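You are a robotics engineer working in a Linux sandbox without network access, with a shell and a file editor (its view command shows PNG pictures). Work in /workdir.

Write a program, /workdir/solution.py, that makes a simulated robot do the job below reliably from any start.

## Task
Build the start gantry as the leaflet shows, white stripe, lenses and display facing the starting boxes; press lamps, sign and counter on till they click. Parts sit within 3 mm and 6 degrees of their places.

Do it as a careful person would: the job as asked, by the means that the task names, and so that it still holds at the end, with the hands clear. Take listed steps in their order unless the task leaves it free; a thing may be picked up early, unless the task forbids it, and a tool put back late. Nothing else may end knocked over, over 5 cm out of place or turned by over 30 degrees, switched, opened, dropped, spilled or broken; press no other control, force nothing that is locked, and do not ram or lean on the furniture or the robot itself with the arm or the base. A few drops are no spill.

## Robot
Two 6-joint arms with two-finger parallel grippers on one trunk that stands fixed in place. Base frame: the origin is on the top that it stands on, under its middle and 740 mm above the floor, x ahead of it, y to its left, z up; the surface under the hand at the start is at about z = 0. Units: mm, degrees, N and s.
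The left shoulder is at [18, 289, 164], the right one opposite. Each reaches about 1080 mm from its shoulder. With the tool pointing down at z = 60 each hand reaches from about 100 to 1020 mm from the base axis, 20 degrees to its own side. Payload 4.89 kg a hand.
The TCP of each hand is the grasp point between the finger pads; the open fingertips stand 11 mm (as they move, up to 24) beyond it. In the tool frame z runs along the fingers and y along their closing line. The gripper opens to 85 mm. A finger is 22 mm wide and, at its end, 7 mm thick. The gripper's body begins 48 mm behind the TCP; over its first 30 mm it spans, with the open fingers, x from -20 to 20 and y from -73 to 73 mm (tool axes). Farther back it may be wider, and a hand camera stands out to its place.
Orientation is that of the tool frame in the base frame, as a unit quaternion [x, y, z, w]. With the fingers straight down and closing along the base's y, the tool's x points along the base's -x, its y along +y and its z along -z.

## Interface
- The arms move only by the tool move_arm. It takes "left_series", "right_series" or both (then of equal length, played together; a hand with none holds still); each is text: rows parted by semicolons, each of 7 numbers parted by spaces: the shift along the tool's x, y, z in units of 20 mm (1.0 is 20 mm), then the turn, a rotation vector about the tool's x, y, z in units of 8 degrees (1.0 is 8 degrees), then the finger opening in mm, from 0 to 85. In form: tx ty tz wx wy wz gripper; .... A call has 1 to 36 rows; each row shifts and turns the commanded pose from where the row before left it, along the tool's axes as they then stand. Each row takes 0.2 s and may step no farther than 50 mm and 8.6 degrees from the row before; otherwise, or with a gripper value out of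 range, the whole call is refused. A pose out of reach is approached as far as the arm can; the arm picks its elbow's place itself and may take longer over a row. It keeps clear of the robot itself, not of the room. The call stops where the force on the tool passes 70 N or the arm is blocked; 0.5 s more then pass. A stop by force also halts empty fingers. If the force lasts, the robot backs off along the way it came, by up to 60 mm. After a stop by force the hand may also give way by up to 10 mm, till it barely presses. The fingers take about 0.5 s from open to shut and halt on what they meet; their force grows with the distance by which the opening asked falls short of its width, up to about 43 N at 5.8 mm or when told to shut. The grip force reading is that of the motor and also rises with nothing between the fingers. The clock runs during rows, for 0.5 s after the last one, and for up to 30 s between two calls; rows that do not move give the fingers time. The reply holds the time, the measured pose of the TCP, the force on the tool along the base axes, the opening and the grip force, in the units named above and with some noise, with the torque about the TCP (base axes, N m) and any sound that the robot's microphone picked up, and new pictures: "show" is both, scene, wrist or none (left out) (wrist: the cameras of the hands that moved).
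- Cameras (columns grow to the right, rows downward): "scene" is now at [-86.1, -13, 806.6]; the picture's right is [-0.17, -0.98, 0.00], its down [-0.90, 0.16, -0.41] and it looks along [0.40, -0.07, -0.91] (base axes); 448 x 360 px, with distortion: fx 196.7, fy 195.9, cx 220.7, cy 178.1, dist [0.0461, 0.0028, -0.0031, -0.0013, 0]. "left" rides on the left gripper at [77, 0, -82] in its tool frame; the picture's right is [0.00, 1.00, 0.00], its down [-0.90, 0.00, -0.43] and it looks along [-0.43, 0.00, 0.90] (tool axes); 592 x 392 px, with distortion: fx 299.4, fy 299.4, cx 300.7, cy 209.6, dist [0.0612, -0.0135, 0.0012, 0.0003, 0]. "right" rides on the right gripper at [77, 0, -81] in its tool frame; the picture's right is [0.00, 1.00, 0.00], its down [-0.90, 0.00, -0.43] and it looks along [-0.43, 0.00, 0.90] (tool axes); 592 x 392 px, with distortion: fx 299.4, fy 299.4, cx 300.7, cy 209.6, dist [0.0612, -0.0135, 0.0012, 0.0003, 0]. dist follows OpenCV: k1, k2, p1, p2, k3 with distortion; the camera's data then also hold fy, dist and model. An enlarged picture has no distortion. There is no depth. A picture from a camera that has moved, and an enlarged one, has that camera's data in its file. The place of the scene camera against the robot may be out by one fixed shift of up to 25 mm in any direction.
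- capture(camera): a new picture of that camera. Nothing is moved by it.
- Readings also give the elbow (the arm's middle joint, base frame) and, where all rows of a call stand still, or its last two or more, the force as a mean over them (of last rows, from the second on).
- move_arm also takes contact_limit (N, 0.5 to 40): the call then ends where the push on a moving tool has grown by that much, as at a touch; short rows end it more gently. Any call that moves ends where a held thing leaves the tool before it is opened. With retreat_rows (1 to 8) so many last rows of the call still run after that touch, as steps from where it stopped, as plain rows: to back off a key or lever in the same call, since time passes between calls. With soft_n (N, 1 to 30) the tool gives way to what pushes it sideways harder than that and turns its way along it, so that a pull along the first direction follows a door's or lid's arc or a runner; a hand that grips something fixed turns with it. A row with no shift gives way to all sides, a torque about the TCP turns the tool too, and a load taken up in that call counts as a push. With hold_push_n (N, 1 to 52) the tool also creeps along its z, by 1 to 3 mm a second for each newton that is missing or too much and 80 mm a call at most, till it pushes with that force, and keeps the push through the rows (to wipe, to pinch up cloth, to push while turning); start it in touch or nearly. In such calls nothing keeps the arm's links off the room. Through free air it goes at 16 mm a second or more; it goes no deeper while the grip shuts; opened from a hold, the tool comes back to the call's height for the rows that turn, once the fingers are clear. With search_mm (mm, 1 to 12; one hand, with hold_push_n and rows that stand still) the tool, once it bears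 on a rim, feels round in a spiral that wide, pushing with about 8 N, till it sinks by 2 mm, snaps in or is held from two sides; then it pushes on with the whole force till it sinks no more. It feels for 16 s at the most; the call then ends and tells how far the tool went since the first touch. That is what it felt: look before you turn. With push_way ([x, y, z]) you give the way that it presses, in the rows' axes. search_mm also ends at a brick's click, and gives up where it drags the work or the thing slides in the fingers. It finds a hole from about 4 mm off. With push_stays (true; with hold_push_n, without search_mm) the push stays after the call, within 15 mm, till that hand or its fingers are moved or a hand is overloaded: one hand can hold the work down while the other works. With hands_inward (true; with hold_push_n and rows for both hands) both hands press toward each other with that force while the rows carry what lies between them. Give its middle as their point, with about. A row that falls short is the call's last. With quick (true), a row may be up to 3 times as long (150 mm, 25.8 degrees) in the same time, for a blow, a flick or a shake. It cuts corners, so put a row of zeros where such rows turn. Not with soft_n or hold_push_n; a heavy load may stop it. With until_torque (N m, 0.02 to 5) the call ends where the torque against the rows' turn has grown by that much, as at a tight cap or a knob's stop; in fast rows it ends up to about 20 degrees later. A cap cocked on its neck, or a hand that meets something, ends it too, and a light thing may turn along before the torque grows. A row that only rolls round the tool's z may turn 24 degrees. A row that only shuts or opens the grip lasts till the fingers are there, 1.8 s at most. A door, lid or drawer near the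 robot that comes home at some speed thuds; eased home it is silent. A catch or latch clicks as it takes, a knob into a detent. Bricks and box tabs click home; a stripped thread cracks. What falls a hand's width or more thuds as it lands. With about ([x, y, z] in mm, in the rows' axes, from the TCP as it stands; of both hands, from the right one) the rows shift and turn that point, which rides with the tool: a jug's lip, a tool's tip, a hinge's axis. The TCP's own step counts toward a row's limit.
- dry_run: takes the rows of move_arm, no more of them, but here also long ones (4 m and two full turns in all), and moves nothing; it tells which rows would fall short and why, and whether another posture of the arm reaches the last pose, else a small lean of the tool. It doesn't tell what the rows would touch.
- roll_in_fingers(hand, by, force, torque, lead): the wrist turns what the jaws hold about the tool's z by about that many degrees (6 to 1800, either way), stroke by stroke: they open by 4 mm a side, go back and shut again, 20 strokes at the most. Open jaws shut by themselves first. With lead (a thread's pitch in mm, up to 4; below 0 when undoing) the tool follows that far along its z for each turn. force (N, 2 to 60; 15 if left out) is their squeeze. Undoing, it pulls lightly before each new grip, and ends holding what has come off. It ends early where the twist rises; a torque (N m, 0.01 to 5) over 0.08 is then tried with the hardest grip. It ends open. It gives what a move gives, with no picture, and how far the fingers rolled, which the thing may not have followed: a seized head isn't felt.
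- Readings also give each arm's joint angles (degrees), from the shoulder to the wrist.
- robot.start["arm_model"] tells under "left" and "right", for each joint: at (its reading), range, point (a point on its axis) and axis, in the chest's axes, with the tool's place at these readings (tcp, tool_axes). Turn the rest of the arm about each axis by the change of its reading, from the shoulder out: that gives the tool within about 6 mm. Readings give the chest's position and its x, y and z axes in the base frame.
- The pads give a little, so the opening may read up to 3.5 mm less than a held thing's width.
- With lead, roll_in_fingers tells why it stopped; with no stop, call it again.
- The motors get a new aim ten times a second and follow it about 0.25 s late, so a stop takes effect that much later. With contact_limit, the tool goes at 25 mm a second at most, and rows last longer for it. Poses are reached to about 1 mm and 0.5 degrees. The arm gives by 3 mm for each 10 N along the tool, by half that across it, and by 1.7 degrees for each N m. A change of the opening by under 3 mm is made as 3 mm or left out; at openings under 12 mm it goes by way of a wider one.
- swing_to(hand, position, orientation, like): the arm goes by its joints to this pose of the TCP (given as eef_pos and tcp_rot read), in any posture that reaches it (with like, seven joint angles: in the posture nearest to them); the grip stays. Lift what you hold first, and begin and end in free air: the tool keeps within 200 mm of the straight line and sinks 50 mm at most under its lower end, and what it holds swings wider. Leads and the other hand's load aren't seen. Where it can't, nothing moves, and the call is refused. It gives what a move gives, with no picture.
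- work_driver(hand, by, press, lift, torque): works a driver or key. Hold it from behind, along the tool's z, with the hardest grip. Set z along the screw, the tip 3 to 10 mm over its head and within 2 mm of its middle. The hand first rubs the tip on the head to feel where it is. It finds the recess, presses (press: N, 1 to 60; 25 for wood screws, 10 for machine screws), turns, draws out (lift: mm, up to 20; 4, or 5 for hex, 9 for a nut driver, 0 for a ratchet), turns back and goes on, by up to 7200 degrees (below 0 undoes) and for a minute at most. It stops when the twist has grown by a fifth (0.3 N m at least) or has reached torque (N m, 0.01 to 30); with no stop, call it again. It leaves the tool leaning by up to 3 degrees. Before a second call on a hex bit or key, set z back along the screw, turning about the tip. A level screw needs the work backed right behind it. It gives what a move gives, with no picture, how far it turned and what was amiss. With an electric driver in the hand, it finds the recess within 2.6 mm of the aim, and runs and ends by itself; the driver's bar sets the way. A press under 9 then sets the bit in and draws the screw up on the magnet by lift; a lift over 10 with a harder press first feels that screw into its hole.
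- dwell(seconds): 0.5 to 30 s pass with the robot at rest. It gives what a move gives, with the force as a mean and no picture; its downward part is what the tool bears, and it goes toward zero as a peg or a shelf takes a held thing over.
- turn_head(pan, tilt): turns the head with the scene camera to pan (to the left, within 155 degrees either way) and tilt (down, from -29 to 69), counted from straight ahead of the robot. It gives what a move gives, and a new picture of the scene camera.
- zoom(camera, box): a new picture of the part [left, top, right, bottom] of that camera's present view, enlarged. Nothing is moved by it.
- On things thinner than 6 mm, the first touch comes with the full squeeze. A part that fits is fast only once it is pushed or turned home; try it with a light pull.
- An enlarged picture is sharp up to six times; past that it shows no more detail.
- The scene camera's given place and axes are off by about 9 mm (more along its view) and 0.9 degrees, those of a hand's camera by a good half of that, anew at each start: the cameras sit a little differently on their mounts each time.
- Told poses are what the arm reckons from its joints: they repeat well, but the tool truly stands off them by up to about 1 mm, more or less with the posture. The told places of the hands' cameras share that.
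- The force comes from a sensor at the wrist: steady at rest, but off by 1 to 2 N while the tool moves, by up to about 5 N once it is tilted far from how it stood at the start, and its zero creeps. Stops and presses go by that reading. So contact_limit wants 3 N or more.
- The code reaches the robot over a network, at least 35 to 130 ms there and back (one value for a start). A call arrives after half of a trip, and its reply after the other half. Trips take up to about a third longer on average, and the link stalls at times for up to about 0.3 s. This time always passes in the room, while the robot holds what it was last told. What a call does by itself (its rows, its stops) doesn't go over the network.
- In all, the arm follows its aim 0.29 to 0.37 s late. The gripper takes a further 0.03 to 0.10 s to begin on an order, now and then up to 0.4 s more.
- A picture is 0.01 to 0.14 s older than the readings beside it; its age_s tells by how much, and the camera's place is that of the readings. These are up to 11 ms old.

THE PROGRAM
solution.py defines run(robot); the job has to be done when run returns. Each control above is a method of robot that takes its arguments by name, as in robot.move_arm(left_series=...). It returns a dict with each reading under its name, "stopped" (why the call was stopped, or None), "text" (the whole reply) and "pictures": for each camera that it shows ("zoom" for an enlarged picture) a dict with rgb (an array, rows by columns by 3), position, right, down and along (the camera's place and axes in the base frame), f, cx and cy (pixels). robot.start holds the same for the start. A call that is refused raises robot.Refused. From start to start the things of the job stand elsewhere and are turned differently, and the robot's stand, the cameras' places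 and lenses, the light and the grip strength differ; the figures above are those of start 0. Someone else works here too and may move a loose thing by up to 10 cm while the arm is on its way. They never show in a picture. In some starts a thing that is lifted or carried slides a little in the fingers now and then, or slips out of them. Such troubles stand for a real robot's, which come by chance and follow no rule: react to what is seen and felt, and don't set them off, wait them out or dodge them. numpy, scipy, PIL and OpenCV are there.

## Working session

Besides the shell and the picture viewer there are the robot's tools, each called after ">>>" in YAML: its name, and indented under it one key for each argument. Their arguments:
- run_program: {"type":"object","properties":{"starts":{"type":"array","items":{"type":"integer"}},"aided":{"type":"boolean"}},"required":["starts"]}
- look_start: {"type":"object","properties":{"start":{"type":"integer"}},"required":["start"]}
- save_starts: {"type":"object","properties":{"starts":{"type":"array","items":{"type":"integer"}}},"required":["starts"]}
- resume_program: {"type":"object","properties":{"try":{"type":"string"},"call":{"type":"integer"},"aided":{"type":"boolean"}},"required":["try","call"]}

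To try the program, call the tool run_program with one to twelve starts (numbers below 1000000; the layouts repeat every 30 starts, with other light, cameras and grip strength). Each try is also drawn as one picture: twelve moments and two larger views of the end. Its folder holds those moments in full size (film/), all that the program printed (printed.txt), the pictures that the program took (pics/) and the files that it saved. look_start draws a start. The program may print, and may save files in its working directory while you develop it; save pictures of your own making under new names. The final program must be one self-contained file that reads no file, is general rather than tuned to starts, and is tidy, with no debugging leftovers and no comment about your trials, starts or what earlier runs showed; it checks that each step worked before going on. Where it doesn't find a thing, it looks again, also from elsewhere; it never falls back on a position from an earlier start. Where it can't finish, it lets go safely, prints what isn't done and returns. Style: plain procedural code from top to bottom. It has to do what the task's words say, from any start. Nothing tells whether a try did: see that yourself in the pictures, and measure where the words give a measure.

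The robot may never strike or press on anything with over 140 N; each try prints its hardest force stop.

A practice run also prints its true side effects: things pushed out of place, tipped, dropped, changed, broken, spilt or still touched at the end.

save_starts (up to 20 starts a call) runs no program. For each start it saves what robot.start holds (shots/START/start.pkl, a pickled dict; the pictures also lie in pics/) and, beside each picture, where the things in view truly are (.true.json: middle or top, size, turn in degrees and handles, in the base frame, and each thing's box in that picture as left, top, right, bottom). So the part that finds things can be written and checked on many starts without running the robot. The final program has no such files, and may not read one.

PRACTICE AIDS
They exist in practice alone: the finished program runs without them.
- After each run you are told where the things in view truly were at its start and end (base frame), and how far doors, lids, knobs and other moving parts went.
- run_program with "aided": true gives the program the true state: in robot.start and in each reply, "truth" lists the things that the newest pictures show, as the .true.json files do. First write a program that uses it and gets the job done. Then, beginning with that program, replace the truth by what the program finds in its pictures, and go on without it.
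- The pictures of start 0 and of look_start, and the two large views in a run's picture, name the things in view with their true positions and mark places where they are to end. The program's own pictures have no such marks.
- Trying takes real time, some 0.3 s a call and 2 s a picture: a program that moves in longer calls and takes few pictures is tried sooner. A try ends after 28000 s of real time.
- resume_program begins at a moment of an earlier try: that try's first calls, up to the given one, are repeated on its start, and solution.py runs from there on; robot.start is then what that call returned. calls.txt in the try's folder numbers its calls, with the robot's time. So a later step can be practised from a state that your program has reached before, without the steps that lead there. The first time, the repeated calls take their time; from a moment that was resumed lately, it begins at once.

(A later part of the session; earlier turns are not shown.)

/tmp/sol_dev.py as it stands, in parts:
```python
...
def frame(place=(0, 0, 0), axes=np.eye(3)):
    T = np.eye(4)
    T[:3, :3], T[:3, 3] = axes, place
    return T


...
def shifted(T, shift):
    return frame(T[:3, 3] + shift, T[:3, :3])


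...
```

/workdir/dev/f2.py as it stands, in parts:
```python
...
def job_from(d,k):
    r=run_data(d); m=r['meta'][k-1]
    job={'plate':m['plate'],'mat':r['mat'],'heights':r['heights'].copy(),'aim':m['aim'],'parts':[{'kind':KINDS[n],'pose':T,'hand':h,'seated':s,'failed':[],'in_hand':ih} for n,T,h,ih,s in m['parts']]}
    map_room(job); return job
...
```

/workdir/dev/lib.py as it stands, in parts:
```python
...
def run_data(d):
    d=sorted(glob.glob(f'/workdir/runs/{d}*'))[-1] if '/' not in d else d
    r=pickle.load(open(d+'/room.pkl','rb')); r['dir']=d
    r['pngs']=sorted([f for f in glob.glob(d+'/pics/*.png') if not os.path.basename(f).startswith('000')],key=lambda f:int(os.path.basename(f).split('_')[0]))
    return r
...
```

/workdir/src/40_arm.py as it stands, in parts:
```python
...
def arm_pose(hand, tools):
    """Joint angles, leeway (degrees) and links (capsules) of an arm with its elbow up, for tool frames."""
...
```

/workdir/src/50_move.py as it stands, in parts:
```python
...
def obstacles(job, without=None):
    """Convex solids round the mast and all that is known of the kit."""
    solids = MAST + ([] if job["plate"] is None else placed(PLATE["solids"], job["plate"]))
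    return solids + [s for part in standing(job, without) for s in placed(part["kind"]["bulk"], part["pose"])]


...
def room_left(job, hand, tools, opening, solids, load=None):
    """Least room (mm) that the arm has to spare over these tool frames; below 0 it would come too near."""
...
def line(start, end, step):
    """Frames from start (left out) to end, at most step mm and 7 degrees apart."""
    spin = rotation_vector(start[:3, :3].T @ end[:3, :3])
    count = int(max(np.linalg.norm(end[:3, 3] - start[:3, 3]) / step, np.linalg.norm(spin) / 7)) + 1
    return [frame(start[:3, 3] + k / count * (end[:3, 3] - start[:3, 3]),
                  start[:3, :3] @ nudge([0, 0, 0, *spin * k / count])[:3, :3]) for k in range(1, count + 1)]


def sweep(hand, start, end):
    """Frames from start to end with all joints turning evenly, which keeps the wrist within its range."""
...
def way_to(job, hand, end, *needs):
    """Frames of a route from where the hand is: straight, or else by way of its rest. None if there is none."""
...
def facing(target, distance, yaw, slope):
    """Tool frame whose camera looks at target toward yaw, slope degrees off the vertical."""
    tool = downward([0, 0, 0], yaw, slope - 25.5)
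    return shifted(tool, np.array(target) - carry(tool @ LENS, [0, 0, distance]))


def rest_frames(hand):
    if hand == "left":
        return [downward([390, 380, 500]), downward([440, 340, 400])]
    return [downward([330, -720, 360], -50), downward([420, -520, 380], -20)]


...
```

```bash
cd /workdir; cat src/70_plan.py; cat dev/t_all.py; cat dev/f2.py; ls runs/037_start74; ls runs/037_start74/pics | tail -30; tail -30 runs/037_start74/calls.txt | cut -c1-200
```

```text
# ---------------------------------------------------------------- choosing grips and places

APPROACH = frame([0, 0, -45])


def grips_of(kind):
    """Every way in which the hand can hold a part, with the tool's frame in the part's."""
    if "holds" in kind:
        return kind["holds"]
    kind["holds"] = []
    for number, (axis, width, middle) in enumerate(kind["grips"]):
        closing = np.eye(3)["xyz".index(axis)]
        start = np.array([0, 1.0, 0]) if axis == "z" else np.array([0, 0, -1.0])
        tip, skin = fingertip(width), hand_skin(width + 2)
        wanted = np.where(skin[:, 2] < tip - 39, 4, 0.5)
        pad = np.array([[x, width / 2 - 1, tip - z] for x in np.arange(-10.5, 11) for z in np.arange(0.5, 30)])
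        slides = (0, -2, 2, -4, 4) if number >= kind["last_grips"] and kind["radius"] < 40 else (0,)
        holds = []
        for angle, depth, slide in itertools.product(range(0, 360, 15), (11, 8, 5, 3, 1, -1, -3), slides):
            along = turn(axis, angle) @ start
            across = np.cross(closing, along)
            tool = frame(middle + (depth - tip) * along + slide * across, np.column_stack([across, closing, along]))
            area = np.any([gaps(carry(tool, pad), s) < 0 for s in kind["bulk"]], 0).sum()
            for tool in (tool, tool @ frame(axes=turn("z", 180))):
                if area > 35 and all((gaps(carry(tool, skin), s) > wanted).all() for s in kind["bulk"]):
                    holds.append({"frame": tool, "width": width, "last": number < kind["last_grips"] and along[2] < -0.85,
                                  "next": {}, "cost": 5 * number + abs(slide) + 11 - depth + 1500 / min(area, 400)})
        kind["holds"] += holds
    return kind["holds"]


def tilt_of(tool):
    return np.degrees(np.arccos(np.clip(-tool[2, 2], -1, 1)))


def rest_of(kind, T):
    """Which of its rests a part at T is nearest to."""
    ups = np.array([twin[2, :3] for twin in twins(kind, T)])
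    return int(np.argmax([(ups @ rest[2]).max() for rest in kind["rests"]]))


def hold_cost(grip, T, floor=MAT):
    """How poor a grip on a part at T is by its tilt and by its fingertips' nearness to the floor; inf if it is no use."""
    tool = T @ grip["frame"]
    lowest = tool[2, 3] + fingertip(grip["width"]) * tool[2, 2] - 11 * abs(tool[2, 0]) - grip["width"] / 2 * abs(tool[2, 1])
    if abs(tool[2, 1]) > 0.25 or tool[2, 2] > -0.34 or lowest < floor + 1:
        return np.inf
    return tilt_of(tool) ** 2 / 40 + 6 * max(0, floor + 3 - lowest)


def next_cost(kind, rest, grip):
    """How poor a grip is for the next step from a rest: into the seat, or to a better rest. Gives that rest too."""
    if kind["ranks"][rest] == 0:
        return (0 if grip["last"] else np.inf), 0
    if rest not in grip["next"]:
        grip["next"][rest] = min((hold_cost(grip, resting(kind, kind["rests"][k], 0, 0)), k)
                                 for k, rank in enumerate(kind["ranks"]) if rank < kind["ranks"][rest])
    return grip["next"][rest]


def lift_off(job, hand, grip, T, solids, room=0):
    """Where a hand can lift a part that lies at T: straight up, or else back the way it came. None if neither."""
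    tool = T @ grip["frame"]
    for end in (shifted(tool, [0, 0, 40]), shifted(tool, [0, 0, 12]) @ APPROACH):
        if room_left(job, hand, line(tool, end, 25), grip["width"], solids) >= room:
            return end
    return None


def grip_room(job, hand, grip, T, solids, gap, lift=40):
    """Room to spare for a hand that comes to a part at T with the fingers wider by gap, shuts, and lifts."""
    tool = T @ grip["frame"]
    room = room_left(job, hand, [shifted(tool, [0, 0, z]) for z in range(0, lift + 1, 20)], grip["width"], solids)
    if room < 0:
        return room
    return min(room, room_left(job, hand, [tool, tool @ frame([0, 0, -20]), tool @ APPROACH], grip["width"] + gap, solids))


def with_other_parked(job, hand):
    return {**job, "aim": {hand: job["aim"][hand], OTHER[hand]: rest_frames(OTHER[hand])[0]}}


def strain(hand, tools):
    """How awkward these tool frames are for an arm."""
    joints, leeway, _ = arm_pose(hand, np.array(tools))
    return np.abs(joints[:, 5]) / 30 + 2 * np.maximum(0, 6 - leeway) + 1e3 * (leeway < 0)


def ranked_grips(kind, T, later_cost):
    """The (cost, grip, frame of the part) of all grips on a part at T that later_cost does not rule out."""
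    floor = min(MAT, carry(T, kind["corners"])[:, 2].min())
    tries = [(hold_cost(grip, twin, floor), grip, twin) for twin in twins(kind, T) for grip in grips_of(kind)]
    tries = [(cost + grip["cost"] + later_cost(grip), grip, twin) for cost, grip, twin in tries if cost < np.inf]
    return sorted((way for way in tries if way[0] < np.inf), key=lambda way: way[0])


def ways_to_take(job, hand, part, solids, later_cost):
    """Yield the (grip, frame of the part) for which there is room, the best first."""
    tries = ranked_grips(part["kind"], part["pose"], later_cost)
    if not tries:
        return
    tools = np.array([twin @ grip["frame"] for _, grip, twin in tries])
    costs = strain(hand, tools) + [way[0] for way in tries]
    for failed in part["failed"]:
        costs += 30 * (np.linalg.norm((tools - failed)[:, :3] * [60, 60, 60, 1], axis=(1, 2)) < 30)
    for k in np.argsort(costs)[:(costs < 1e3).sum()]:
        if grip_room(job, hand, *tries[k][1:], solids, 16, 0) >= 0 and lift_off(job, hand, *tries[k][1:], solids) is not None:
            yield tries[k][1:]


def has_route(job, plan, solids):
    """Whether the hand can get to the part, and with it to where it is to go."""
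    hand, grip, kind = plan["hand"], plan["grip"], plan["part"]["kind"]
    load = carry(inverse(grip["frame"]), kind["skin"])
    lifted, hover = lift_off(job, hand, grip, plan["from"], solids), shifted(plan["to"] @ grip["frame"], [0, 0, 40])
    before = plan["from"] @ grip["frame"] @ APPROACH
    return (route(job, hand, lifted, hover, grip["width"], solids, load) is not None
            and route(job, hand, rest_frames(hand)[1], before, grip["width"] + 16, solids) is not None)


def plan_to_seat(job, hand, part, seat):
    """A way to bring a part straight into its place, or None."""
    kind, solids, job = part["kind"], obstacles(job, part), with_other_parked(job, hand)
    seats = twins(kind, seat)
    for grip, twin in ways_to_take(job, hand, part, solids, lambda grip: next_cost(kind, 0, grip)[0]):
        rooms = np.array([grip_room(job, hand, grip, T, solids, 10) for T in seats])
        turning = [np.linalg.norm(rotation_vector(T[:3, :3] @ twin[:3, :3].T)) / 30 for T in seats]
        for k in np.argsort(strain(hand, np.array(seats) @ grip["frame"]) + turning - np.minimum(rooms, 4)):
            plan = {"hand": hand, "part": part, "grip": grip, "from": twin, "to": seats[k], "seat": True}
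            if rooms[k] >= 0 and has_route(job, plan, solids):
                return plan
    return None


def free_spots(job, part, away):
    """Places on the mat or on the wood before it, the best first; and a map of the distance from all else."""
    x, y = np.meshgrid(*GRID, indexing="ij")
    front, back, right, left = job["mat"]
    taken = np.zeros(x.shape, np.uint8)
    for model, T in in_sight(job, part):
        fill(taken, np.column_stack(cells(carry(T, model["corners"]))[::-1]), 1)
    taken[(job["near"] > MAT) | (np.hypot(x - 60, np.abs(y) - 420) < 230)] = 1
    clear = cv2.distanceTransform(1 - taken, cv2.DIST_L2, 5) * CELL
    spots = []
    for floor, nearest, farthest in ((MAT, front, back), (0, 90, front)):
        inner = np.min([x - nearest, farthest - x, y - right, left - y], 0)
        for i, j in itertools.product(range(0, x.shape[0], 5), range(0, x.shape[1], 5)):
            if inner[i, j] > 32 and clear[i, j] > 40 and (away is None or np.hypot(x[i, j] - away[0], y[i, j] - away[1]) > 130):
                way = np.linalg.norm(middle_of(part)[:2] - [x[i, j], y[i, j]])
                spots.append((way / 12 - min(clear[i, j], 85) + 25 * (floor == 0), x[i, j], y[i, j], floor))
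    return [spot[1:] for spot in sorted(spots)], clear


def ways_to_set_down(job, hand, part, grip, rest, spots, clear, solids):
    """Yield frames of a part that is held by grip and set down on a free spot, turned by rest."""
    kind = part["kind"]
    for x, y, floor in spots:
        ends = np.array([resting(kind, turn("z", yaw) @ rest, x, y, floor) for yaw in range(0, 360, 30)])
        joints, leeway, _ = arm_pose(hand, ends @ grip["frame"])
        for k in np.argsort(np.abs(joints[:, 5]) + np.abs(joints[:, 4] - 90)):
            if (leeway[k] > 8 and clear[cells(carry(ends[k], kind["skin"]))].min() > 22
                    and grip_room(job, hand, grip, ends[k], solids, 12) >= 0):
                yield ends[k]


def easy_to_take(job, T, next_grips, solids):
    """Whether the right hand has plenty of room for one of next_grips on a part at T."""
    job = with_other_parked(job, "right")
    return any(strain("right", [T @ grip["frame"]])[0] < 6 and grip_room(job, "right", grip, T, solids, 16) >= 0
               and grip_room(job, "right", grip, shifted(T, [0, 0, 8]), solids, 28) > 2 for grip in next_grips)


def plan_to_table(job, hand, part, away=None):
    """A way to set a part down on a free spot where it is easy to take again, or None.

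    It comes to lie in a better rest; or, with away, as it lies now but far from that point.
    """
    kind, solids, job = part["kind"], obstacles(job, part), with_other_parked(job, hand)
    now = rest_of(kind, part["pose"])
    spots, clear = free_spots(job, part, away)
    later = solids + [s for other, seat in STEPS for s in placed(other["bulk"], job["plate"] @ frame(seat))]

    def outcome(grip):
        return next_cost(kind, now, grip) if away is None else (hold_cost(grip, resting(kind, kind["rests"][now], 0, 0)), now)

    @functools.cache
    def next_grips(rest):
        ways = ranked_grips(kind, resting(kind, kind["rests"][rest], 0, 0), lambda grip: next_cost(kind, rest, grip)[0])
        return [grip for _, grip, twin in ways if np.allclose(twin[:3, :3], kind["rests"][rest])][:2]

    for grip, twin in itertools.islice(ways_to_take(job, hand, part, solids, lambda grip: outcome(grip)[0]), 10):
        rest = outcome(grip)[1]
        for T in itertools.islice(ways_to_set_down(job, hand, part, grip, kind["rests"][rest], spots[:60], clear, solids), 120):
            plan = {"hand": hand, "part": part, "grip": grip, "from": twin, "to": T, "seat": False}
            if easy_to_take(job, T, next_grips(rest), later) and has_route(job, plan, solids):
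                return plan
    return None


def plan_move(job, part, seat):
    """The next move that brings a part nearer to its seat: into it, to a better rest, or to a roomier spot."""
    upright = rest_of(part["kind"], part["pose"]) == 0
    for hand in SIDE:
        plan = plan_to_seat(job, hand, part, seat) if upright else plan_to_table(job, hand, part)
        plan = plan or plan_to_table(job, hand, part, middle_of(part))
        if plan:
            return plan
    return None


def plan_to_clear(job, part, seat):
    """A move that takes a loose part out of another's way, or None."""
    others = sorted((p for p in loose(job) if p is not part), key=lambda p: np.linalg.norm(middle_of(p) - middle_of(part)))
    for count, other in enumerate(others[:3], 1):
        if plan_move({**job, "parts": [p for p in job["parts"] if all(p is not q for q in others[:count])]}, part, seat):
            return next(filter(None, (plan_to_table(job, hand, other, middle_of(part)) for hand in SIDE)), None)
    return None


def ways_to_pinch(job, part):
    """Yield rough grips on a small part that no proper grip gets at: tool frame, opening, and where to lift it."""
    solids, job = obstacles(job, part), with_other_parked(job, "right")
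    floor = carry(part["pose"], part["kind"]["corners"])[:, 2].min()
    tools = [downward([*middle_of(part)[:2], floor + 2], yaw, tilt) @ frame([-11 * (tilt > 0), 0, -fingertip(45)])
             for tilt in (0, 15, 30, 45, 55) for yaw in range(0, 360, 10)]
    for tool in sorted(tools, key=lambda tool: -abs(tool[:3, 1] @ part["pose"][:3, 0])):
        grip = {"frame": inverse(part["pose"]) @ tool, "width": min(69, round(2 * part["kind"]["radius"]))}
        lifted = lift_off(job, "right", grip, part["pose"], solids)
        if lifted is not None and grip_room(job, "right", grip, part["pose"], solids, 16, 0) >= 0:
            yield tool, grip["width"] + 16, lifted


def ways_to_shove(job, part):
    """Yield ways to slide a part toward a free spot with the fingers shut: their tool frame at first, and the shift.

    The fingertips push it from behind; where they have no room there, they press on its top.
    """
    everything, solids, job = obstacles(job), obstacles(job, part), with_other_parked(job, "right")
    spots, clear = free_spots(job, part, None)
    skin, middle = carry(part["pose"], part["kind"]["skin"]), middle_of(part)
    top = skin[skin[:, 2] > skin[:, 2].max() - 2] - [0, 0, 2]
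    for from_behind, spot in itertools.product((True, False), spots[:40]):
        way = np.r_[spot[:2] - middle[:2], 0]
        shift = unit(way) * np.clip(np.linalg.norm(way), 50, 100)
        room = [clear[cells(skin + share * shift)].min() for share in np.linspace(0, 1, 8)]
        if min(room) < min(12, room[0] - 3):
            continue
        if from_behind:
            ahead, height = (skin - middle) @ unit(way), max(MAT, skin[:, 2].min()) + 3
            steep = skin[ahead < ahead.min() + 6, 2].max() > height + 6
            points = [[*(middle + (ahead.min() - 18) * unit(way))[:2], height]] if steep else []
        else:
            points = [top.mean(0) + share * (top[np.argmin(top @ way)] - top.mean(0)) for share in (0.5, 0, -0.5)]
        for point, tilt, yaw in itertools.product(points, (0, 15, 30, 45), range(0, 360, 30)):
            tool = downward(point, yaw, tilt) @ frame([-11 * (tilt > 0), 0, -fingertip(0)])
            if (room_left(job, "right", line(tool @ APPROACH, tool, 15), 0, everything if from_behind else solids) >= 1
                    and room_left(job, "right", line(tool, shifted(tool, shift), 20), 0, solids) >= 1):
                yield tool, shift
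                break

import pickle, traceback
np.set_printoptions(suppress=True, precision=2, linewidth=200)
NAMES={'striped barrier':BARRIER,'tyre stack':TYRE,'lattice tower':TOWER,'blue gantry beam':BEAM,'red start lamp':LAMPS[0],'yellow start lamp':LAMPS[1],'green start lamp':LAMPS[2],'chequered sign':SIGN,'purple lap counter':COUNTER}
class Spy:
    def __init__(s,r): s.r=r; s.start=r.start; s.truth=[]; s.t=0; s.sounds=[]
    def __getattr__(s,n):
        def f(**k):
            out=getattr(s.r,n)(**k)
            if n in('zoom','capture'): s.truth=out.get('truth',[])
            s.t=out.get('time_s',s.t)
            for t in out['text'].split('\n'):
                if 'thud' in t or 'crack' in t: DBG('SOUND',s.t,t[:150])
                if 'leant' in t or 'blocked' in t: DBG('STOP ARM',s.t,t[:150])
            return out
        return f
_look=look
def look(job,hand,points=None,margin=0.0):
    v=_look(job,hand,points,margin)
    if v is None: return v
    m={k:a for k,a in v.items() if k not in("gx","gy","hand","rgb","blind")}
    m.update(opening=round(job["reading"][hand+"_grip_width"]),aim=dict(job["aim"]),truth=job["robot"].truth,plate=job["plate"],t=job["robot"].t,
        parts=[(p["kind"]["name"],p["pose"],p["hand"],p.get("in_hand"),p["seated"]) for p in job["parts"]])
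    job["meta"].append(m)
    for t in job["robot"].truth:
        k=NAMES.get(t["name"])
        if k is None: continue
        ps=[p for p in job["parts"] if p["kind"] is k]
        if any(p["pose"] is None and p["last"] is None for p in ps): continue
        d=min([np.linalg.norm(carry(v["tool"]@p["in_hand"] if p["hand"]==hand else p["pose"],k["middle"])-t["centre"]) for p in ps if p["pose"] is not None],default=99)
        key=(t["name"],tuple(np.round(np.array(t["centre"])/6)))
        if d>4.5 and key not in job["told"]:
            job["told"].add(key); DBG("  TRUTH",pic(job),f'{job["robot"].t:.0f}s',t["name"],t["centre"],t["yaw"],t["tilt"],"off",round(d))
    return v
def extra(job): pass
def run(robot):
    job=new_job(Spy(robot)); job["meta"]=[]; job["told"]=set()
    try:
        work(job)
        DBG("DONE",job["robot"].t,len(steps_left(job)))
        extra(job)
    except Exception:
        DBG("FAILED",traceback.format_exc()[-700:])
    finally:
        pickle.dump({k:job[k] for k in ("heights","near","mat","plate","meta","error","gains")},open("room.pkl","wb"))
exec(open('/workdir/dev/lib.py').read())
def job_from(d,k):
    r=run_data(d); m=r['meta'][k-1]
    job={'plate':m['plate'],'mat':r['mat'],'heights':r['heights'].copy(),'aim':m['aim'],'parts':[{'kind':KINDS[n],'pose':T,'hand':h,'seated':s,'failed':[],'in_hand':ih} for n,T,h,ih,s in m['parts']]}
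    map_room(job); return job
if __name__=='__main__':
  job=job_from('016_start4',100); part=[p for p in job['parts'] if p['kind'] is SIGN][0]
  print(job['mat'],plan_to_drag(job,part)); i,j=cells(middle_of(part)); print(job['near'][i-12:i+10:2,j-20:j+10:2].astype(int))
calls.txt
film
film.png
log.txt
pics
printed.txt
room.pkl
solution.py
198_zoom.json
198_zoom.png
204_zoom.json
204_zoom.png
206_right.json
206_right.png
207_zoom.json
207_zoom.png
210_zoom.json
210_zoom.png
215_zoom.json
215_zoom.png
217_zoom.json
217_zoom.png
220_zoom.json
220_zoom.png
225_zoom.json
225_zoom.png
227_right.json
227_right.png
228_zoom.json
228_zoom.png
231_right.json
231_right.png
232_zoom.json
232_zoom.png
235_right.json
235_right.png
236_zoom.json
236_zoom.png
174 255.8 s move_arm
175 255.9 s zoom
176 262.1 s move_arm
177 262.2 s capture
178 262.4 s zoom
179 269.0 s move_arm
180 269.1 s zoom
181 270.2 s move_arm
182 272.4 s move_arm
183 273.5 s move_arm
184 275.3 s move_arm
185 275.4 s zoom
186 281.9 s move_arm
187 282.0 s zoom
188 284.0 s move_arm
189 284.1 s zoom
190 285.3 s move_arm
191 287.4 s move_arm
192 288.6 s move_arm
193 289.9 s move_arm
194 290.0 s zoom
195 296.4 s move_arm
196 296.5 s capture
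197 296.7 s zoom
198 328.6 s move_arm
199 328.8 s capture
200 329.0 s zoom
201 360.9 s move_arm
202 361.0 s capture
203 361.2 s zoom
```

```bash
cd /workdir; cat > /tmp/t1.py <<'EOF'
__name__='x'
exec(open('/workdir/dev/f2.py').read())
r=run_data('037_start74'); print(len(r['meta']))
for k in range(len(r['meta'])-10,len(r['meta'])+1):
    m=r['meta'][k-1]; print(k,m['camera'],round(m['t']),{h:a[:3,3].round() for h,a in m['aim'].items()})
job=job_from('037_start74',len(r['meta']))
print(job['plate'][:3,3], job['mat'])
hand='left'; s=-1
job['aim']['right']=rest_frames('right')[0]
solids=obstacles(job)
print('now',room_left(job,hand,[job['aim'][hand]],85,solids))
for distance,yaw,slope in [(470, 20, 5), (290, 110, 10), (300, 60, 35), (280, 0, -15), (290, -70, 10), (330, -30, -25), (380, 130, -20)]:
    for more in (0,50,100):
        T=facing(job["plate"][:3, 3], distance + more, s * yaw, slope)
        print(distance,yaw,slope,more,T[:3,3].round(),round(room_left(job,hand,[T],85,solids),1), way_to(job,hand,T,85,solids,None,0) is not None)
EOF
python3 /tmp/t1.py; cat runs/037_start74/calls.txt | wc -l
```

```text
95
85 right 269 {'right': array([263., 100.,  63.]), 'left': array([390., 380., 500.])}
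86 right 275 {'right': array([294.,  99.,  70.]), 'left': array([390., 380., 500.])}
87 right 282 {'right': array([198.,  84.,  76.]), 'left': array([390., 380., 500.])}
88 right 284 {'right': array([198.,  84.,  51.]), 'left': array([390., 380., 500.])}
89 right 290 {'right': array([213., 111.,  64.]), 'left': array([390., 380., 500.])}
90 right 296 {'right': array([569., 188., 205.]), 'left': array([390., 380., 500.])}
91 right 296 {'right': array([569., 188., 205.]), 'left': array([390., 380., 500.])}
92 right 329 {'right': array([569., 190., 204.]), 'left': array([390., 380., 500.])}
93 right 329 {'right': array([569., 190., 204.]), 'left': array([390., 380., 500.])}
94 right 361 {'right': array([570., 190., 204.]), 'left': array([390., 380., 500.])}
95 right 361 {'right': array([570., 190., 204.]), 'left': array([390., 380., 500.])}
[ 314.19 -126.14   14.15] (np.float64(136.0), np.float64(484.0), np.float64(-464.0), np.float64(208.0))
now 13.410423089683718
470 20 5 0 [ 316. -127.  378.] 30.0 True
470 20 5 50 [ 312. -125.  428.] 30.0 True
470 20 5 100 [ 308. -124.  478.] 30.0 True
290 110 10 0 [ 314. -128.  200.] 30.0 True
290 110 10 50 [ 317. -120.  249.] 30.0 True
290 110 10 100 [ 320. -111.  298.] 26.4 True
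300 60 35 0 [273. -55. 192.] 30.0 True
300 60 35 50 [258. -30. 232.] 30.0 True
300 60 35 100 [244.  -5. 273.] 27.9 True
280 0 -15 0 [ 392. -126.  172.] 30.0 True
280 0 -15 50 [ 405. -126.  221.] 30.0 True
280 0 -15 100 [ 418. -126.  269.] 30.0 True
290 -70 10 0 [ 315. -125.  200.] 30.0 True
290 -70 10 50 [ 312. -133.  249.] 30.0 True
290 -70 10 100 [ 309. -141.  298.] 30.0 True
330 -30 -25 0 [422. -64. 202.] 23.3 True
330 -30 -25 50 [441. -53. 247.] 27.3 True
330 -30 -25 100 [459. -43. 292.] 30.0 True
380 130 -20 0 [ 234. -222.  259.] -121.4 False
380 130 -20 50 [ 223. -235.  306.] -1.6 False
380 130 -20 100 [ 212. -248.  353.] -8.8 False
203
```

```bash
cd /workdir; cat > /tmp/t1.py <<'EOF'
__name__='x'
exec(open('/workdir/dev/f2.py').read())
r=run_data('037_start74')
job=job_from('037_start74',len(r['meta']))
hand='right'
solids=obstacles(job)
A=job['aim'][hand]
print(A.round(2)); print(arm_pose(hand,A[None])[:2])
for op in (30,45,85): print('now',room_left(job,hand,[A],op,solids))
print(r['meta'][-1]['opening'])
for T in rest_frames(hand):
    print(room_left(job,hand,[T],30,solids), way_to(job,hand,T,30,solids,None,0) is not None)
P=r['meta'][88]['aim']['right']
print('came', way_to({**job,'aim':{**job['aim'],'right':P}},hand,r['meta'][89]['aim']['right'],30,solids,None,0) is not None)
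for h in (205,240,300,370):
    print(h, room_left(job,hand,[frame([*A[:2,3],h],A[:3,:3])],30,solids))
for v in ([400,190],[449,190],[490,95]):
  for h in (205,240,300,370):
    a=frame([*v,h],A[:3,:3])
    print(v,h, room_left(job,hand,[a],30,solids), room_left(job,hand,line(A,a,30),30,solids), [room_left(job,hand,sweep(hand,a,shifted(T,[0,0,0])),30,solids) for T in rest_frames(hand)])
EOF
python3 /tmp/t1.py
```

```text
[[  0.67  -0.67   0.32 569.81]
 [ -0.61  -0.74  -0.29 190.08]
 [  0.43  -0.    -0.9  203.61]
 [  0.     0.     0.     1.  ]]
(array([[ 47.99,  45.81,  49.78,  95.49, 115.57, -89.69]]), array([35.78]))
now 6.825445909196873
now 6.825445909196873
now 6.825445909196873
85
30.0 False
30.0 False
came True
205 6.0707052614411054
240 -10.072408784480132
300 -21.191408217500452
370 -4.588923985456818
[400, 190] 205 -1.2994747947944347 -20.253424064680615 [np.float64(-573.0585763807393), np.float64(-2.2276885811821785)]
[400, 190] 240 -18.251118322296833 -32.727331799172475 [np.float64(-546.5725683308959), np.float64(-15.475716262553078)]
[400, 190] 300 -32.70298511293586 -48.10529911701235 [np.float64(-499.7963771012095), np.float64(-23.346886137597295)]
[400, 190] 370 -39.99778561103676 -54.01171465459548 [np.float64(-464.7464130993472), np.float64(-26.345796083851923)]
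[449, 190] 205 -18.046042022975286 -20.619782839660502 [np.float64(-607.6005019206764), np.float64(-6.777521596611166)]
[449, 190] 240 -37.20000748705215 -37.20000748705215 [np.float64(-583.818677386861), np.float64(-20.418809538439717)]
[449, 190] 300 -51.20595071843778 -53.4387288778569 [np.float64(-542.0892193723082), np.float64(-27.49566924794962)]
[449, 190] 370 -53.73264481612793 -54.59827231022618 [np.float64(-490.65208903266284), np.float64(-26.553851793291045)]
[490, 95] 205 30.0 12.030966239571114 [np.float64(-585.7263707957519), np.float64(30.0)]
[490, 95] 240 30.0 8.424093653896023 [np.float64(-557.9050155961488), np.float64(30.0)]
[490, 95] 300 30.0 3.020593272235061 [np.float64(-510.1450798517792), np.float64(30.0)]
[490, 95] 370 30.0 -4.107584000024502 [np.float64(-462.2159941650835), np.float64(30.0)]
```

```bash
cd /workdir; grep -n "use_hand\|calibrated\|in SIDE" src/*.py; cat src/65_find.py
```

```text
src/60_see.py:46:    for hand in SIDE:
src/60_see.py:150:    s, matches, first = SIDE[hand], [], not job["calibrated"]
src/60_see.py:163:        raise RuntimeError(f"the {hand} camera could not be calibrated")
src/60_see.py:184:    job["calibrated"].append(hand)
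src/60_see.py:187:def use_hand(job, hand):
src/60_see.py:190:    if hand not in job["calibrated"]:
src/65_find.py:406:            use_hand(job, hand)
src/70_plan.py:205:    for hand in SIDE:
src/70_plan.py:218:            return next(filter(None, (plan_to_table(job, hand, other, middle_of(part)) for hand in SIDE)), None)
src/80_work.py:160:    use_hand(job, "right")
src/80_work.py:176:    use_hand(job, "right")
src/80_work.py:383:            use_hand(job, hand)
src/80_work.py:392:    use_hand(job, hand)
src/80_work.py:420:        use_hand(job, "right")
src/80_work.py:439:    job = {"robot": robot, "reading": robot.start, "heard": "", "plate": None, "mat": None, "calibrated": [], "mount": {},
src/80_work.py:440:           "aim": {hand: tool_frame(robot.start, hand) for hand in SIDE}, "opening": dict.fromkeys(SIDE, 85),
src/80_work.py:446:    for hand in SIDE:
src/80_work.py:453:    for hand in SIDE:
src/80_work.py:458:    use_hand(job, "right")
src/80_work.py:470:    use_hand(job, "right")
src/80_work.py:495:    for hand in SIDE:


# ---------------------------------------------------------------- finding parts

def ramp(x, zero, one):
    return np.clip((x - zero) / (one - zero), 0, 1).astype(np.float32)


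def colour_maps(view):
    """For each colour of the kit and of the table, how much each pixel is of it (0 to 1)."""
    h, s, v = cv2.split(cv2.cvtColor((view["rgb"] * view["gains"] / 255).astype(np.float32), cv2.COLOR_RGB2HSV))
    hues = {"red": (0, 10, 0.53), "yellow": (48, 10, 0.55), "green": (139, 11, 0.57), "blue": (222, 14, 0.45),
            "purple": (263, 14, 0.36), "mat": (156, 18, 0.24), "wood": (22, 14, 0.13)}
    maps = {name: ramp(np.abs(wrap(h - hue)), half + 6, half) * ramp(s, least - 0.05, least + 0.05) * ramp(v, 0.06, 0.14)
            for name, (hue, half, least) in hues.items()}
    maps["mat"] *= 1 - maps["green"]
    maps["dark"] = ramp(v, 0.35, 0.26) * np.maximum(ramp(s, 0.36, 0.26), ramp(v, 0.16, 0.1)) * (1 - maps["wood"])
    maps["pale"] = ramp(s, 0.31, 0.22) * ramp(v, 0.26, 0.35) * (1 - maps["wood"])
    mesh = 2 * int(5 * view["f"] / view["pose"][2, 3]) + 1
    maps["lattice"] = cv2.morphologyEx(maps["pale"], cv2.MORPH_CLOSE, np.ones((mesh, mesh)))
    return maps


def outlines(view, model, T):
    """Outlines (pixels) and colours of a model's pieces, the farthest first."""
    eye = carry(inverse(T), view["pose"][:3, 3])
    pieces = sorted(model["solids"], key=lambda s: -np.linalg.norm(s["corners"].mean(0) - eye))
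    pieces += [p for p in model["patches"] if (eye - p["corners"][0]) @ p["normal"] > 0]
    pixels, depth = project(view, carry(T, np.vstack([p["corners"] for p in pieces])))
    cuts = np.cumsum([len(p["corners"]) for p in pieces])
    return [(pixels[cut - len(p["corners"]):cut], p["colour"]) for p, cut in zip(pieces, cuts)
            if depth[cut - len(p["corners"]):cut].max() > 10]


def covered(view, things, grow):
    """Mask of the pixels that these (model, frame) pairs cover, grown by so many pixels."""
    mask = np.zeros(view["rgb"].shape[:2], np.uint8)
    for model, T in things:
        for pixels, _ in outlines(view, model, T):
            fill(mask, pixels, 1)
    return cv2.dilate(mask, np.ones((2 * grow + 1,) * 2, np.uint8)) > 0


def at_height(view, pixel, height):
    """The point at this height that a pixel shows."""
    ray = view["pose"][:3, :3] @ [*(pixel - view["centre"]) / view["f"], 1]
    return view["pose"][:3, 3] + ray * (height - view["pose"][2, 3]) / min(ray[2], -0.05)


def resting(kind, axes, x, y, floor=MAT):
    """Frame of a part that lies turned by axes with its middle over x, y."""
    middle = axes @ kind["middle"]
    return frame([x - middle[0], y - middle[1], floor - (kind["corners"] @ axes[2]).min()], axes)


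def middle_of(part):
    return carry(part["pose"], part["kind"]["middle"])


def table_depth(view):
    """For each pixel, how far ahead (x) its line of sight meets the table."""
    rows, columns = np.indices(view["rgb"].shape[:2])
    rays = np.dstack([columns - view["centre"][0], rows - view["centre"][1], np.full(rows.shape, view["f"])])
    rays = rays @ view["pose"][:3, :3].T
    return view["pose"][0, 3] + rays[..., 0] * view["pose"][2, 3] / np.maximum(-rays[..., 2], 1)


def telling(job, view, maps, grow, fallen):
    """For each colour, the pixels in which no known thing or wide surface could account for it or be in the way."""
    clear = ~(covered(view, view["hand"] + in_sight(job)[1:], grow) | view["blind"])
    masks = dict.fromkeys(maps, clear)
    plate, radius = covered(view, [(PLATE, job["plate"])], grow), 36 * view["f"] / view["pose"][2, 3]
    foreign = (maps["mat"] + maps["wood"] < 0.5) & ~plate & ~covered(view, view["hand"], grow)
    cores = cv2.distanceTransform(np.uint8(foreign), cv2.DIST_L2, 5) > radius
    narrow = clear & (cv2.distanceTransform(np.uint8(~cores), cv2.DIST_L2, 5) > radius + 2)
    masks["pale"] = masks["lattice"] = narrow & ~covered(view, [(PLATE_PRINT, job["plate"])], grow)
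    masks["dark"] = masks["pale"] if fallen else narrow & ~plate
    return masks


def seeds(job, view, maps, masks, kind):
    """Pixels round which there is a spot of a kind's colours; behind the mat, where the leaflets stand, only amid wood."""
    scale = view["f"] / view["pose"][2, 3]
    key = sum(maps[name] * masks[name] for name in kind["colours"])
    if "dark" in kind["colours"]:
        key = np.where(covered(view, [(PLATE, job["plate"])], 2), 2.5 * maps["pale"] * masks["pale"], key)
    if job["mat"] is not None:
        key *= (table_depth(view) < job["mat"][1] + 45) | (cv2.GaussianBlur(maps["wood"], (0, 0), 20 * scale) > 0.3)
    spots = cv2.GaussianBlur(key, (0, 0), 6 * scale) - cv2.GaussianBlur(key, (0, 0), 26 * scale)
    found = []
    while spots.max() > 0.3 and len(found) < 12:
        row, column = np.unravel_index(spots.argmax(), spots.shape)
        found.append(np.array([column, row], float))
        cv2.circle(spots, (int(column), int(row)), int(max(24, 0.6 * kind["radius"]) * scale), 0, -1)
    return found


def colour_pattern(view, kind, T, names):
    """Weights that ask for a part's colours where it shows at T and for others round it; and their corner."""
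    pieces = outlines(view, kind, T)
    pixels = np.vstack([p for p, _ in pieces])
    corner = np.floor(pixels.min(0)).astype(int) - 4
    labels = np.zeros((np.ceil(pixels.max(0)).astype(int) + 5 - corner)[::-1], np.uint8)
    for pixels, colour in pieces:
        fill(labels, pixels - corner, names.index(colour) + 1 if colour in names else 9)
    ring = (cv2.dilate(labels, np.ones((7, 7), np.uint8)) > 0) & (labels == 0)
    pattern = np.dstack([(labels == k + 1) - 0.5 * ring * (name in kind["colours"]) for k, name in enumerate(names)])
    return (pattern / np.abs(pattern).sum()).astype(np.float32), corner


def colour_guesses(view, maps, masks, kind, rests, seed, slack, floor):
    """Ways in which a part may lie near a pixel, going by colours: (likeness, frame), the likeliest first."""
    names = sorted({p["colour"] for p in kind["solids"] + kind["patches"]} - {"any"})
    slack, rim = int(slack * view["f"] / np.linalg.norm(at_height(view, seed, 20) - view["pose"][:3, 3])), 400
    image = np.pad(np.dstack([(2 * maps[name] - 1) * masks[name] for name in names]), ((rim, rim), (rim, rim), (0, 0)))

    def best_shift(axes, pixel, slack):
        height = carry(resting(kind, axes, 0, 0, floor), kind["middle"])[2]
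        T = resting(kind, axes, *at_height(view, pixel, height)[:2], floor)
        pixels, depth = project(view, carry(T, kind["corners"]))
        if depth.min() < 40 or not inside(view, pixels, -rim).all():
            return -1, axes, pixel, None
        pattern, corner = colour_pattern(view, kind, T, names)
        (left, top), (rows, columns) = np.maximum(corner + rim - slack, 0), np.add(pattern.shape[:2], 2 * slack)
        window = image[top:top + rows, left:left + columns]
        if window.shape[:2] != (rows, columns):
            return -1, axes, pixel, None
        _, likeness, _, best = cv2.minMaxLoc(cv2.matchTemplate(window, pattern, cv2.TM_CCORR))
        pixel = pixel + best - slack
        return likeness, axes, pixel, resting(kind, axes, *at_height(view, pixel, height)[:2], floor)

    rough = []
    for rest in rests:
        span = 360 // kind["turns"] if abs(rest[2, 2]) > 0.99 else 360
        tries = [best_shift(turn("z", yaw) @ rest, seed, slack) for yaw in range(0, span, 15)]
        rough += [t for i, t in enumerate(tries) if t[0] >= max(0.1, tries[i - 1][0], tries[(i + 1) % len(tries)][0])]
    guesses = []
    for best in sorted(rough, key=lambda t: -t[0])[:5 * len(rests) if kind["radius"] < 40 else 4]:
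        for step in (7, 3.5, 2, 1)[:1 + int(np.log2(kind["radius"] / 15))]:
            tries = [best_shift(turn("z", a) @ best[1], best[2], 4 + slack // 6) for a in (0, -step, step)]
            best = max(tries, key=lambda t: t[0])
        guesses.append((best[0], best[3]))
    guesses.sort(key=lambda guess: -guess[0])
    return [guess for guess in guesses if guess[0] > max(0.3, guesses[0][0] - 0.2)]


def floors(job, kind, point, fallen):
    """The heights on which a part may lie at a point: what falls onto the plate may come to rest on the barriers."""
    over_plate = (np.abs(carry(inverse(job["plate"]), point)[:2]) < [170, 90]).all()
    return (MAT, PLATE_TOP + BARRIER["high"][2]) if fallen and over_plate and kind["radius"] > 50 else (MAT,)


def shrunk(view, scale):
    """A view at a smaller size."""
    rgb = cv2.resize(view["rgb"], None, fx=scale, fy=scale, interpolation=cv2.INTER_AREA)
    blind = cv2.resize(view["blind"].astype(np.uint8), rgb.shape[1::-1], interpolation=cv2.INTER_NEAREST) > 0
    return {**view, "rgb": rgb, "blind": blind, "f": view["f"] * scale, "centre": (view["centre"] + 0.5) * scale - 0.5}


def on_floor(job, view, wood, kind, T):
    """A frame moved along the line of sight till the part rests on the plate, the mat, or the wood that shows round it."""
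    body = covered(view, [(kind, T)], 4)
    ring = covered(view, [(kind, T)], 9) & ~body
    floor = MAT * (1 - np.clip(1.3 * wood[ring].mean(), 0, 1)) if ring.any() else MAT
    middle = carry(T, kind["middle"])
    ray, lowest = middle - view["pose"][:3, 3], carry(T, kind["corners"])[:, 2].min()
    if (np.abs(carry(inverse(job["plate"]), middle + ray / ray[2] * (PLATE_TOP - lowest))[:2]) < [150, 60]).all():
        floor = PLATE_TOP
    return shifted(T, ray / ray[2] * (floor - lowest))


def refit(views, kind, T, others, propped=False):
    """Fit a part that lies flat, or may be propped up: the balance of evidence, the share of edges found, and its frame.

    Seen from the side, a part's height above the floor would tell its distance badly, so it is not relied on.
    """
    tilt, middle = max(1, 70 / kind["radius"]), carry(T, kind["middle"])
    rough, fine = [6, 6, 0.05, 0.05, 0.05, 6], [2, 2, 0.15, tilt, tilt, 3]
    from_side = not propped and unit(middle - views[0]["pose"][:3, 3])[2] > -0.65
    if from_side:
        rough[2] = fine[2] = 1.5
    if propped:
        T = fit(views, kind, T, [8, 8, 8, 10, 10, 8], (6, 4.5), others)[0]
        rough = fine = [6, 6, 6, 8, 8, 6]
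    T = fit(views, kind, T, rough, (3, 1.9, 1.2), others)[0]
    T, found, matches = fit(views, kind, T, fine, (2, 1.3, 0.9, 0.7), others)
    if from_side:
        T = shifted(T, (middle - carry(T, kind["middle"])) * [0, 0, 1])
    return sum((m["counts"] * (2 * m["hit"] - 1)).sum() for m in matches), found, T


def close_guesses(job, view, kind, rests, near, fallen):
    """Fit every way in which a part may lie near a point of an enlarged view; the best first."""
    scale = view["f"] / np.linalg.norm(near - view["pose"][:3, 3])
    small = shrunk(view, min(1, max(1, 40 / kind["radius"]) / scale))
    maps = colour_maps(small)
    masks = telling(job, small, maps, 1, fallen)
    frames = []
    for floor in floors(job, kind, near, fallen):
        rough = colour_guesses(small, maps, masks, kind, rests, project(small, near)[0], 0.65 * kind["radius"] - 5, floor)
        frames += [on_floor(job, small, maps["wood"], kind, T) if floor == MAT else T for _, T in rough]
    fits = [refit([view], kind, T, in_sight(job), free) for T in frames for free in {False, fallen}]
    return sorted(fits, key=lambda guess: -guess[0])


def in_sight(job, without=None):
    """Models and frames of all known things that may hide a part."""
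    return [(PLATE, job["plate"]), (MAST_SHAPE, TOP)] + [(part["kind"], part["pose"]) for part in standing(job, without)]


def twins(kind, T):
    """The frames in which a part looks just as in T."""
    return [T @ frame(axes=turn("z", 360 * k / kind["turns"])) for k in range(kind["turns"])]


def apart(kind, a, b):
    """Distance and angle between two frames of a part."""
    cosine = max((np.trace(T[:3, :3].T @ b[:3, :3]) - 1) / 2 for T in twins(kind, a))
    angle = np.degrees(np.arccos(np.clip(a[:3, 2] @ b[:3, 2] if kind["turns"] > 4 else cosine, -1, 1)))
    return np.linalg.norm(carry(a, kind["middle"]) - carry(b, kind["middle"])), angle


def believe(part, guesses):
    """Keep the best of the (evidence, share found, frame) guesses as a part's pose, and its rivals beside it."""
    kept = []
    for guess in sorted(guesses, key=lambda guess: -guess[0]):
        if all(apart(part["kind"], guess[2], other[2])[1] > 20 for other in kept):
            kept.append(guess)
    part["guesses"] = [guess for guess in kept[:4] if guess[0] > kept[0][0] - 150]
    part.update(pose=part["guesses"][0][2], sought=False)


def certain(part):
    return len(part["guesses"]) < 2 or part["guesses"][0][0] - part["guesses"][1][0] > 70


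def without(job, part):
    return {**job, "parts": [other for other in job["parts"] if other is not part]}


def restudy(job, hand, part, open_minded=False):
    """Measure a loose part anew from where the hand is. False if it does not show where it was.

    With open_minded, another way for it to lie is believed if it fits clearly better.
    """
    kind = part["kind"]
    view = look(job, hand, carry(part["pose"], kind["corners"]), 10 + 0.3 * kind["radius"] * open_minded)
    if view is None:
        return False
    fits = [refit([view], kind, T, in_sight(job, part)) for _, _, T in part["guesses"]]
    guesses = [(old[0] + new[0], *new[1:]) for old, new in zip(part["guesses"], fits)]
    if open_minded:
        rests = [kind["rests"][k] for k in {rest_of(kind, part["pose"]), *range(kind["usual"])}]
        rivals = close_guesses(without(job, part), view, kind, rests, middle_of(part), False)
        if rivals and rivals[0][0] > max(evidence for evidence, _, _ in fits) + 50:
            DBG("RIVAL", kind["name"], pic(job), [(int(g[0]), round(g[1], 2)) for g in fits + rivals[:2]], np.round(apart(kind, rivals[0][2], part["pose"]), 1))
            guesses = rivals
    if max(found for _, found, _ in guesses) < 0.55:
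        return False
    believe(part, guesses)
    return True


def forget(part, fallen=False):
    if part["pose"] is not None:
        part["last"] = middle_of(part)
    part.update(pose=None, hand=None, seated=False, fallen=part["fallen"] or fallen)


def check_parts(job, view, maps):
    """Forget each loose part whose colours a view does not show in its place."""
    for part in standing(job):
        kind = part["kind"]
        pixels, depth = project(view, carry(part["pose"], kind["corners"]))
        if part["seated"] or depth.min() < 60 or not inside(view, pixels, 6).all():
            continue
        unknown = covered(view, view["hand"] + in_sight(job, part), 2) | view["blind"]
        body = covered(view, [(kind, part["pose"])], 0)
        shown = body & ~unknown
        if shown.sum() > 0.5 * body.sum() and sum(maps[c] for c in kind["colours"])[shown].mean() < 0.35:
            forget(part)


def spot_parts(job, hand, view, maps, any_way):
    """Look in a whole view for the parts that are missing; with any_way, also for such as have fallen over."""
    for kind in [BEAM, COUNTER, BARRIER, *LAMPS, SIGN, TYRE, TOWER]:
        missing = [part for part in job["parts"] if part["kind"] is kind and part["pose"] is None]
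        if not missing:
            continue
        fallen = any(part["fallen"] for part in missing)
        rests = kind["rests"] if any_way or fallen else kind["rests"][:kind["usual"]]
        masks = telling(job, view, maps, 2, fallen)
        rough = [colour_guesses(view, maps, masks, kind, rests, seed, 8 + 0.55 * kind["radius"], floor)
                 for seed in seeds(job, view, maps, masks, kind)
                 for floor in floors(job, kind, at_height(view, seed, 30), fallen)]
        tried = []
        for likeness, T in sorted((guesses[0] for guesses in rough if guesses), key=lambda guess: -guess[0]):
            near = carry(T, kind["middle"])
            if not missing or len(tried) == 5 or likeness < (0.3 if fallen else 0.45):
                break
            if any(np.linalg.norm(place - near) < 20 for place in tried + [middle_of(p) for p in standing(job)]):
                continue
            tried.append(near)
            close = look(job, hand, carry(T, kind["corners"]), 12 + 0.1 * kind["radius"])
            guesses = close_guesses(job, close, kind, rests, near, fallen) if close else []
            if fallen: DBG("  try", pic(job), kind["name"], near.round(), round(likeness, 2), [(int(g[0]), round(g[1], 2)) for g in guesses[:3]])
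            if guesses and np.greater(guesses[0][:2], (20, 0.55) if fallen else (50, 0.62)).all():
                DBG("spot", kind["name"], near.round(), round(likeness, 2), [(int(g[0]), round(g[1], 2)) for g in guesses[:3]])
                missing.sort(key=lambda part: 1e4 if part["last"] is None else np.linalg.norm(part["last"] - near))
                believe(missing.pop(0), guesses)


# ---------------------------------------------------------------- the room round the kit

def carve(job, view, maps):
    """Lower the heights that unknown things may have, wherever a view sees past them onto the bare table."""
    hand = covered(view, view["hand"], 3) | view["blind"]
    table = maps["mat"] + maps["wood"] > 0.5
    white_or_kit = (maps["pale"] > 0.5) | covered(view, in_sight(job), 4)
    bare = (table | white_or_kit & (table_depth(view) < job["mat"][1])).astype(np.uint8)
    bare = cv2.morphologyEx(cv2.morphologyEx(bare, cv2.MORPH_CLOSE, np.ones((5, 5))), cv2.MORPH_OPEN, np.ones((9, 9)))
    for level in (MAT, 15, 30, 50, 75, 110):
        if level < view["pose"][2, 3] - 60:
            free = on_plane(view, np.float32(bare * ~hand), frame([0, 0, level]), *GRID) > 0.9
            job["heights"][free] = np.minimum(job["heights"][free], level)


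def map_room(job):
    """From the carved heights, what the hand and the arm have to stay above.

    Behind the mat stand the leaflets, which lean back, and behind them the wall.
    """
    x, y = np.meshgrid(*GRID, indexing="ij")
    heights, (front, back, right, _) = job["heights"], job["mat"]
    for part in standing(job):
        outline = np.zeros(x.shape, np.uint8)
        fill(outline, np.column_stack(cells(carry(part["pose"], part["kind"]["corners"]))[::-1]), 1)
        heights[cv2.dilate(outline, np.ones((5, 5))) > 0] = MAT
    heights[(np.hypot(x - 60, np.abs(y) - 420) < 170) | (np.hypot(x, y) < 150)] = MAT
    heights = np.where((x > back) & (heights >= UNSEEN), 900, heights)
    heights[(heights <= MAT) & ((x < front) | (x > back) | (y < right))] = 0
    for row in np.flatnonzero(GRID[0] > back):
        heights[row] = np.minimum(heights[row], heights[row - 1] + 2.3 * CELL)
    heights[x > back + 200] = 900
    job["near"] = cv2.dilate(heights, np.ones((3, 3)))
    job["round"] = cv2.dilate(heights, cv2.getStructuringElement(cv2.MORPH_ELLIPSE, (15, 15)))


def scan(job, hand, any_way=False):
    """Take a whole view, and bring the parts' places and the map of the room up to date with it."""
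    view = look(job, hand)
    maps = colour_maps(view)
    check_parts(job, view, maps)
    spot_parts(job, hand, view, maps, any_way)
    if job["mat"] is not None:
        carve(job, view, maps)
        map_room(job)
    return view, maps


def heading_of(way):
    return np.degrees(np.arctan2(way[1], way[0]))


def overlook(job, hand, target, distance, slopes=(0, 15, 30), yaws=None):
    """Bring a camera over a point, at the first of these slopes and headings that the arm can reach."""
    if yaws is None:
        yaws = heading_of(np.subtract(target[:2], [60, -420 * SIDE[hand]])) + np.array([0, 45, -45, 90, -90, 135, -135, 180])
    return any(travel(job, hand, facing(target, distance + more, yaw, slope), 85)
               for slope in slopes for more in (0, 70) for yaw in yaws)


def mat_edges(shots):
    """Front, back, right and left edge of the green mat, from whole views and their colours."""
    mat = np.any([on_plane(view, maps["mat"], frame([0, 0, MAT]), *GRID) > 0.5 for view, maps in shots], 0)
    xs, ys = (steps[counts > 0.4 * counts.max()] for steps, counts in zip(GRID, (mat.sum(1), mat.sum(0))))
    return xs.min(), xs.max(), ys.min(), ys.max()


def survey(job):
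    """Look over the whole table: for the parts, the mat, and what else stands there."""
    x, y = job["plate"][:2, 3]
    shots = []
    for dx, dy in ((-110, 230), (120, 230), (120, -170), (-60, -170), (-120, 20), (60, 20)):
        if any(travel(job, "right", facing([x + dx + more, y + dy, 0], 430, 0, 0), 85) for more in (0, 40, 80)):
            shots.append(scan(job, "right"))
    job["mat"] = mat_edges(shots)
    for view, maps in shots:
        carve(job, view, maps)
    map_room(job)


def search(job, kind):
    """Look for missing parts round where they were, then from ever other places: longest for those of a kind."""
    def wanted():
        return [p for p in job["parts"] if p["pose"] is None and (p["kind"] is kind or not p["sought"])]

    x, y = job["plate"][:2, 3]
    places = [part["last"][:2] for part in wanted() if part["last"] is not None]
    places += [(x + dx, y + dy) for dx, dy in ((0, 0), (-220, -280), (-220, 0), (-220, 280), (0, 300), (170, 300),
                                               (140, 0), (170, -250), (0, -250))]
    for hand, distance, slopes in (("right", 340, (0, 15, 30)), ("right", 330, (35, -25)), ("left", 380, (10, 30))):
        for place in places:
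            if not wanted():
                return
            use_hand(job, hand)
            if overlook(job, hand, [*place, 0], distance, slopes):
                scan(job, hand, any_way=True)
        for part in wanted():
            part.update(fallen=True, sought=True)


def look_aslant(job, hand, part, toward):
    """Bring a camera to look at a part slantwise, toward a heading."""
    return (overlook(job, hand, middle_of(part), 250, (40, 28), [toward])
            or overlook(job, hand, middle_of(part), 250, (-22,), [toward + 180]))


def study_fallen(job, hand, part):
    """Measure a part that may lie anyhow, propped on something too, in views from several sides."""
    kind, views, guesses = part["kind"], [], part["guesses"]
    others = without(job, part)
    for toward in (0, 120, 240, 60, 300):
        if len(views) < 3 and look_aslant(job, hand, part, toward):
            views.append(look(job, hand, carry(part["pose"], kind["corners"]), 18))
            guesses = guesses + close_guesses(others, views[-1], kind, kind["rests"], middle_of(part), True)[:5]
    fits = [refit(views, kind, T, in_sight(others), True) for _, _, T in guesses]
    if views:
        believe(part, fits)
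        DBG("  fallen", pic(job), len(views), [(int(g[0]), round(g[1], 2), rest_of(kind, g[2])) for g in part["guesses"]], middle_of(part).round(1), part["pose"][2, :3].round(2))
    if part["guesses"][0][1] < 0.5:
        forget(part)


def inspect(job, hand, part):
    """Look at a loose part from near by, and from its ends till it is clear which way round it lies."""
    across = heading_of(part["pose"][:3, 0]) + np.array([90, -90, 60, -60, 120, -120])
    middle = middle_of(part)
    if part["kind"] is BEAM and overlook(job, hand, middle, 330, yaws=across) or overlook(job, hand, middle, 300):
        scan(job, hand)
        if part["pose"] is None or not (part["fallen"] or restudy(job, hand, part, open_minded=True)):
            forget(part)
            scan(job, hand, any_way=True)
    if part["pose"] is not None and part["fallen"]:
        study_fallen(job, hand, part)
    for angle in (0, 180, 50, 230, -50, 130):
        if part["pose"] is None or certain(part):
            break
        way = part["pose"][:3, 2] if abs(part["pose"][2, 2]) < 0.7 else part["pose"][:3, 1]
        if look_aslant(job, hand, part, heading_of(way) + angle):
            restudy(job, hand, part)
```

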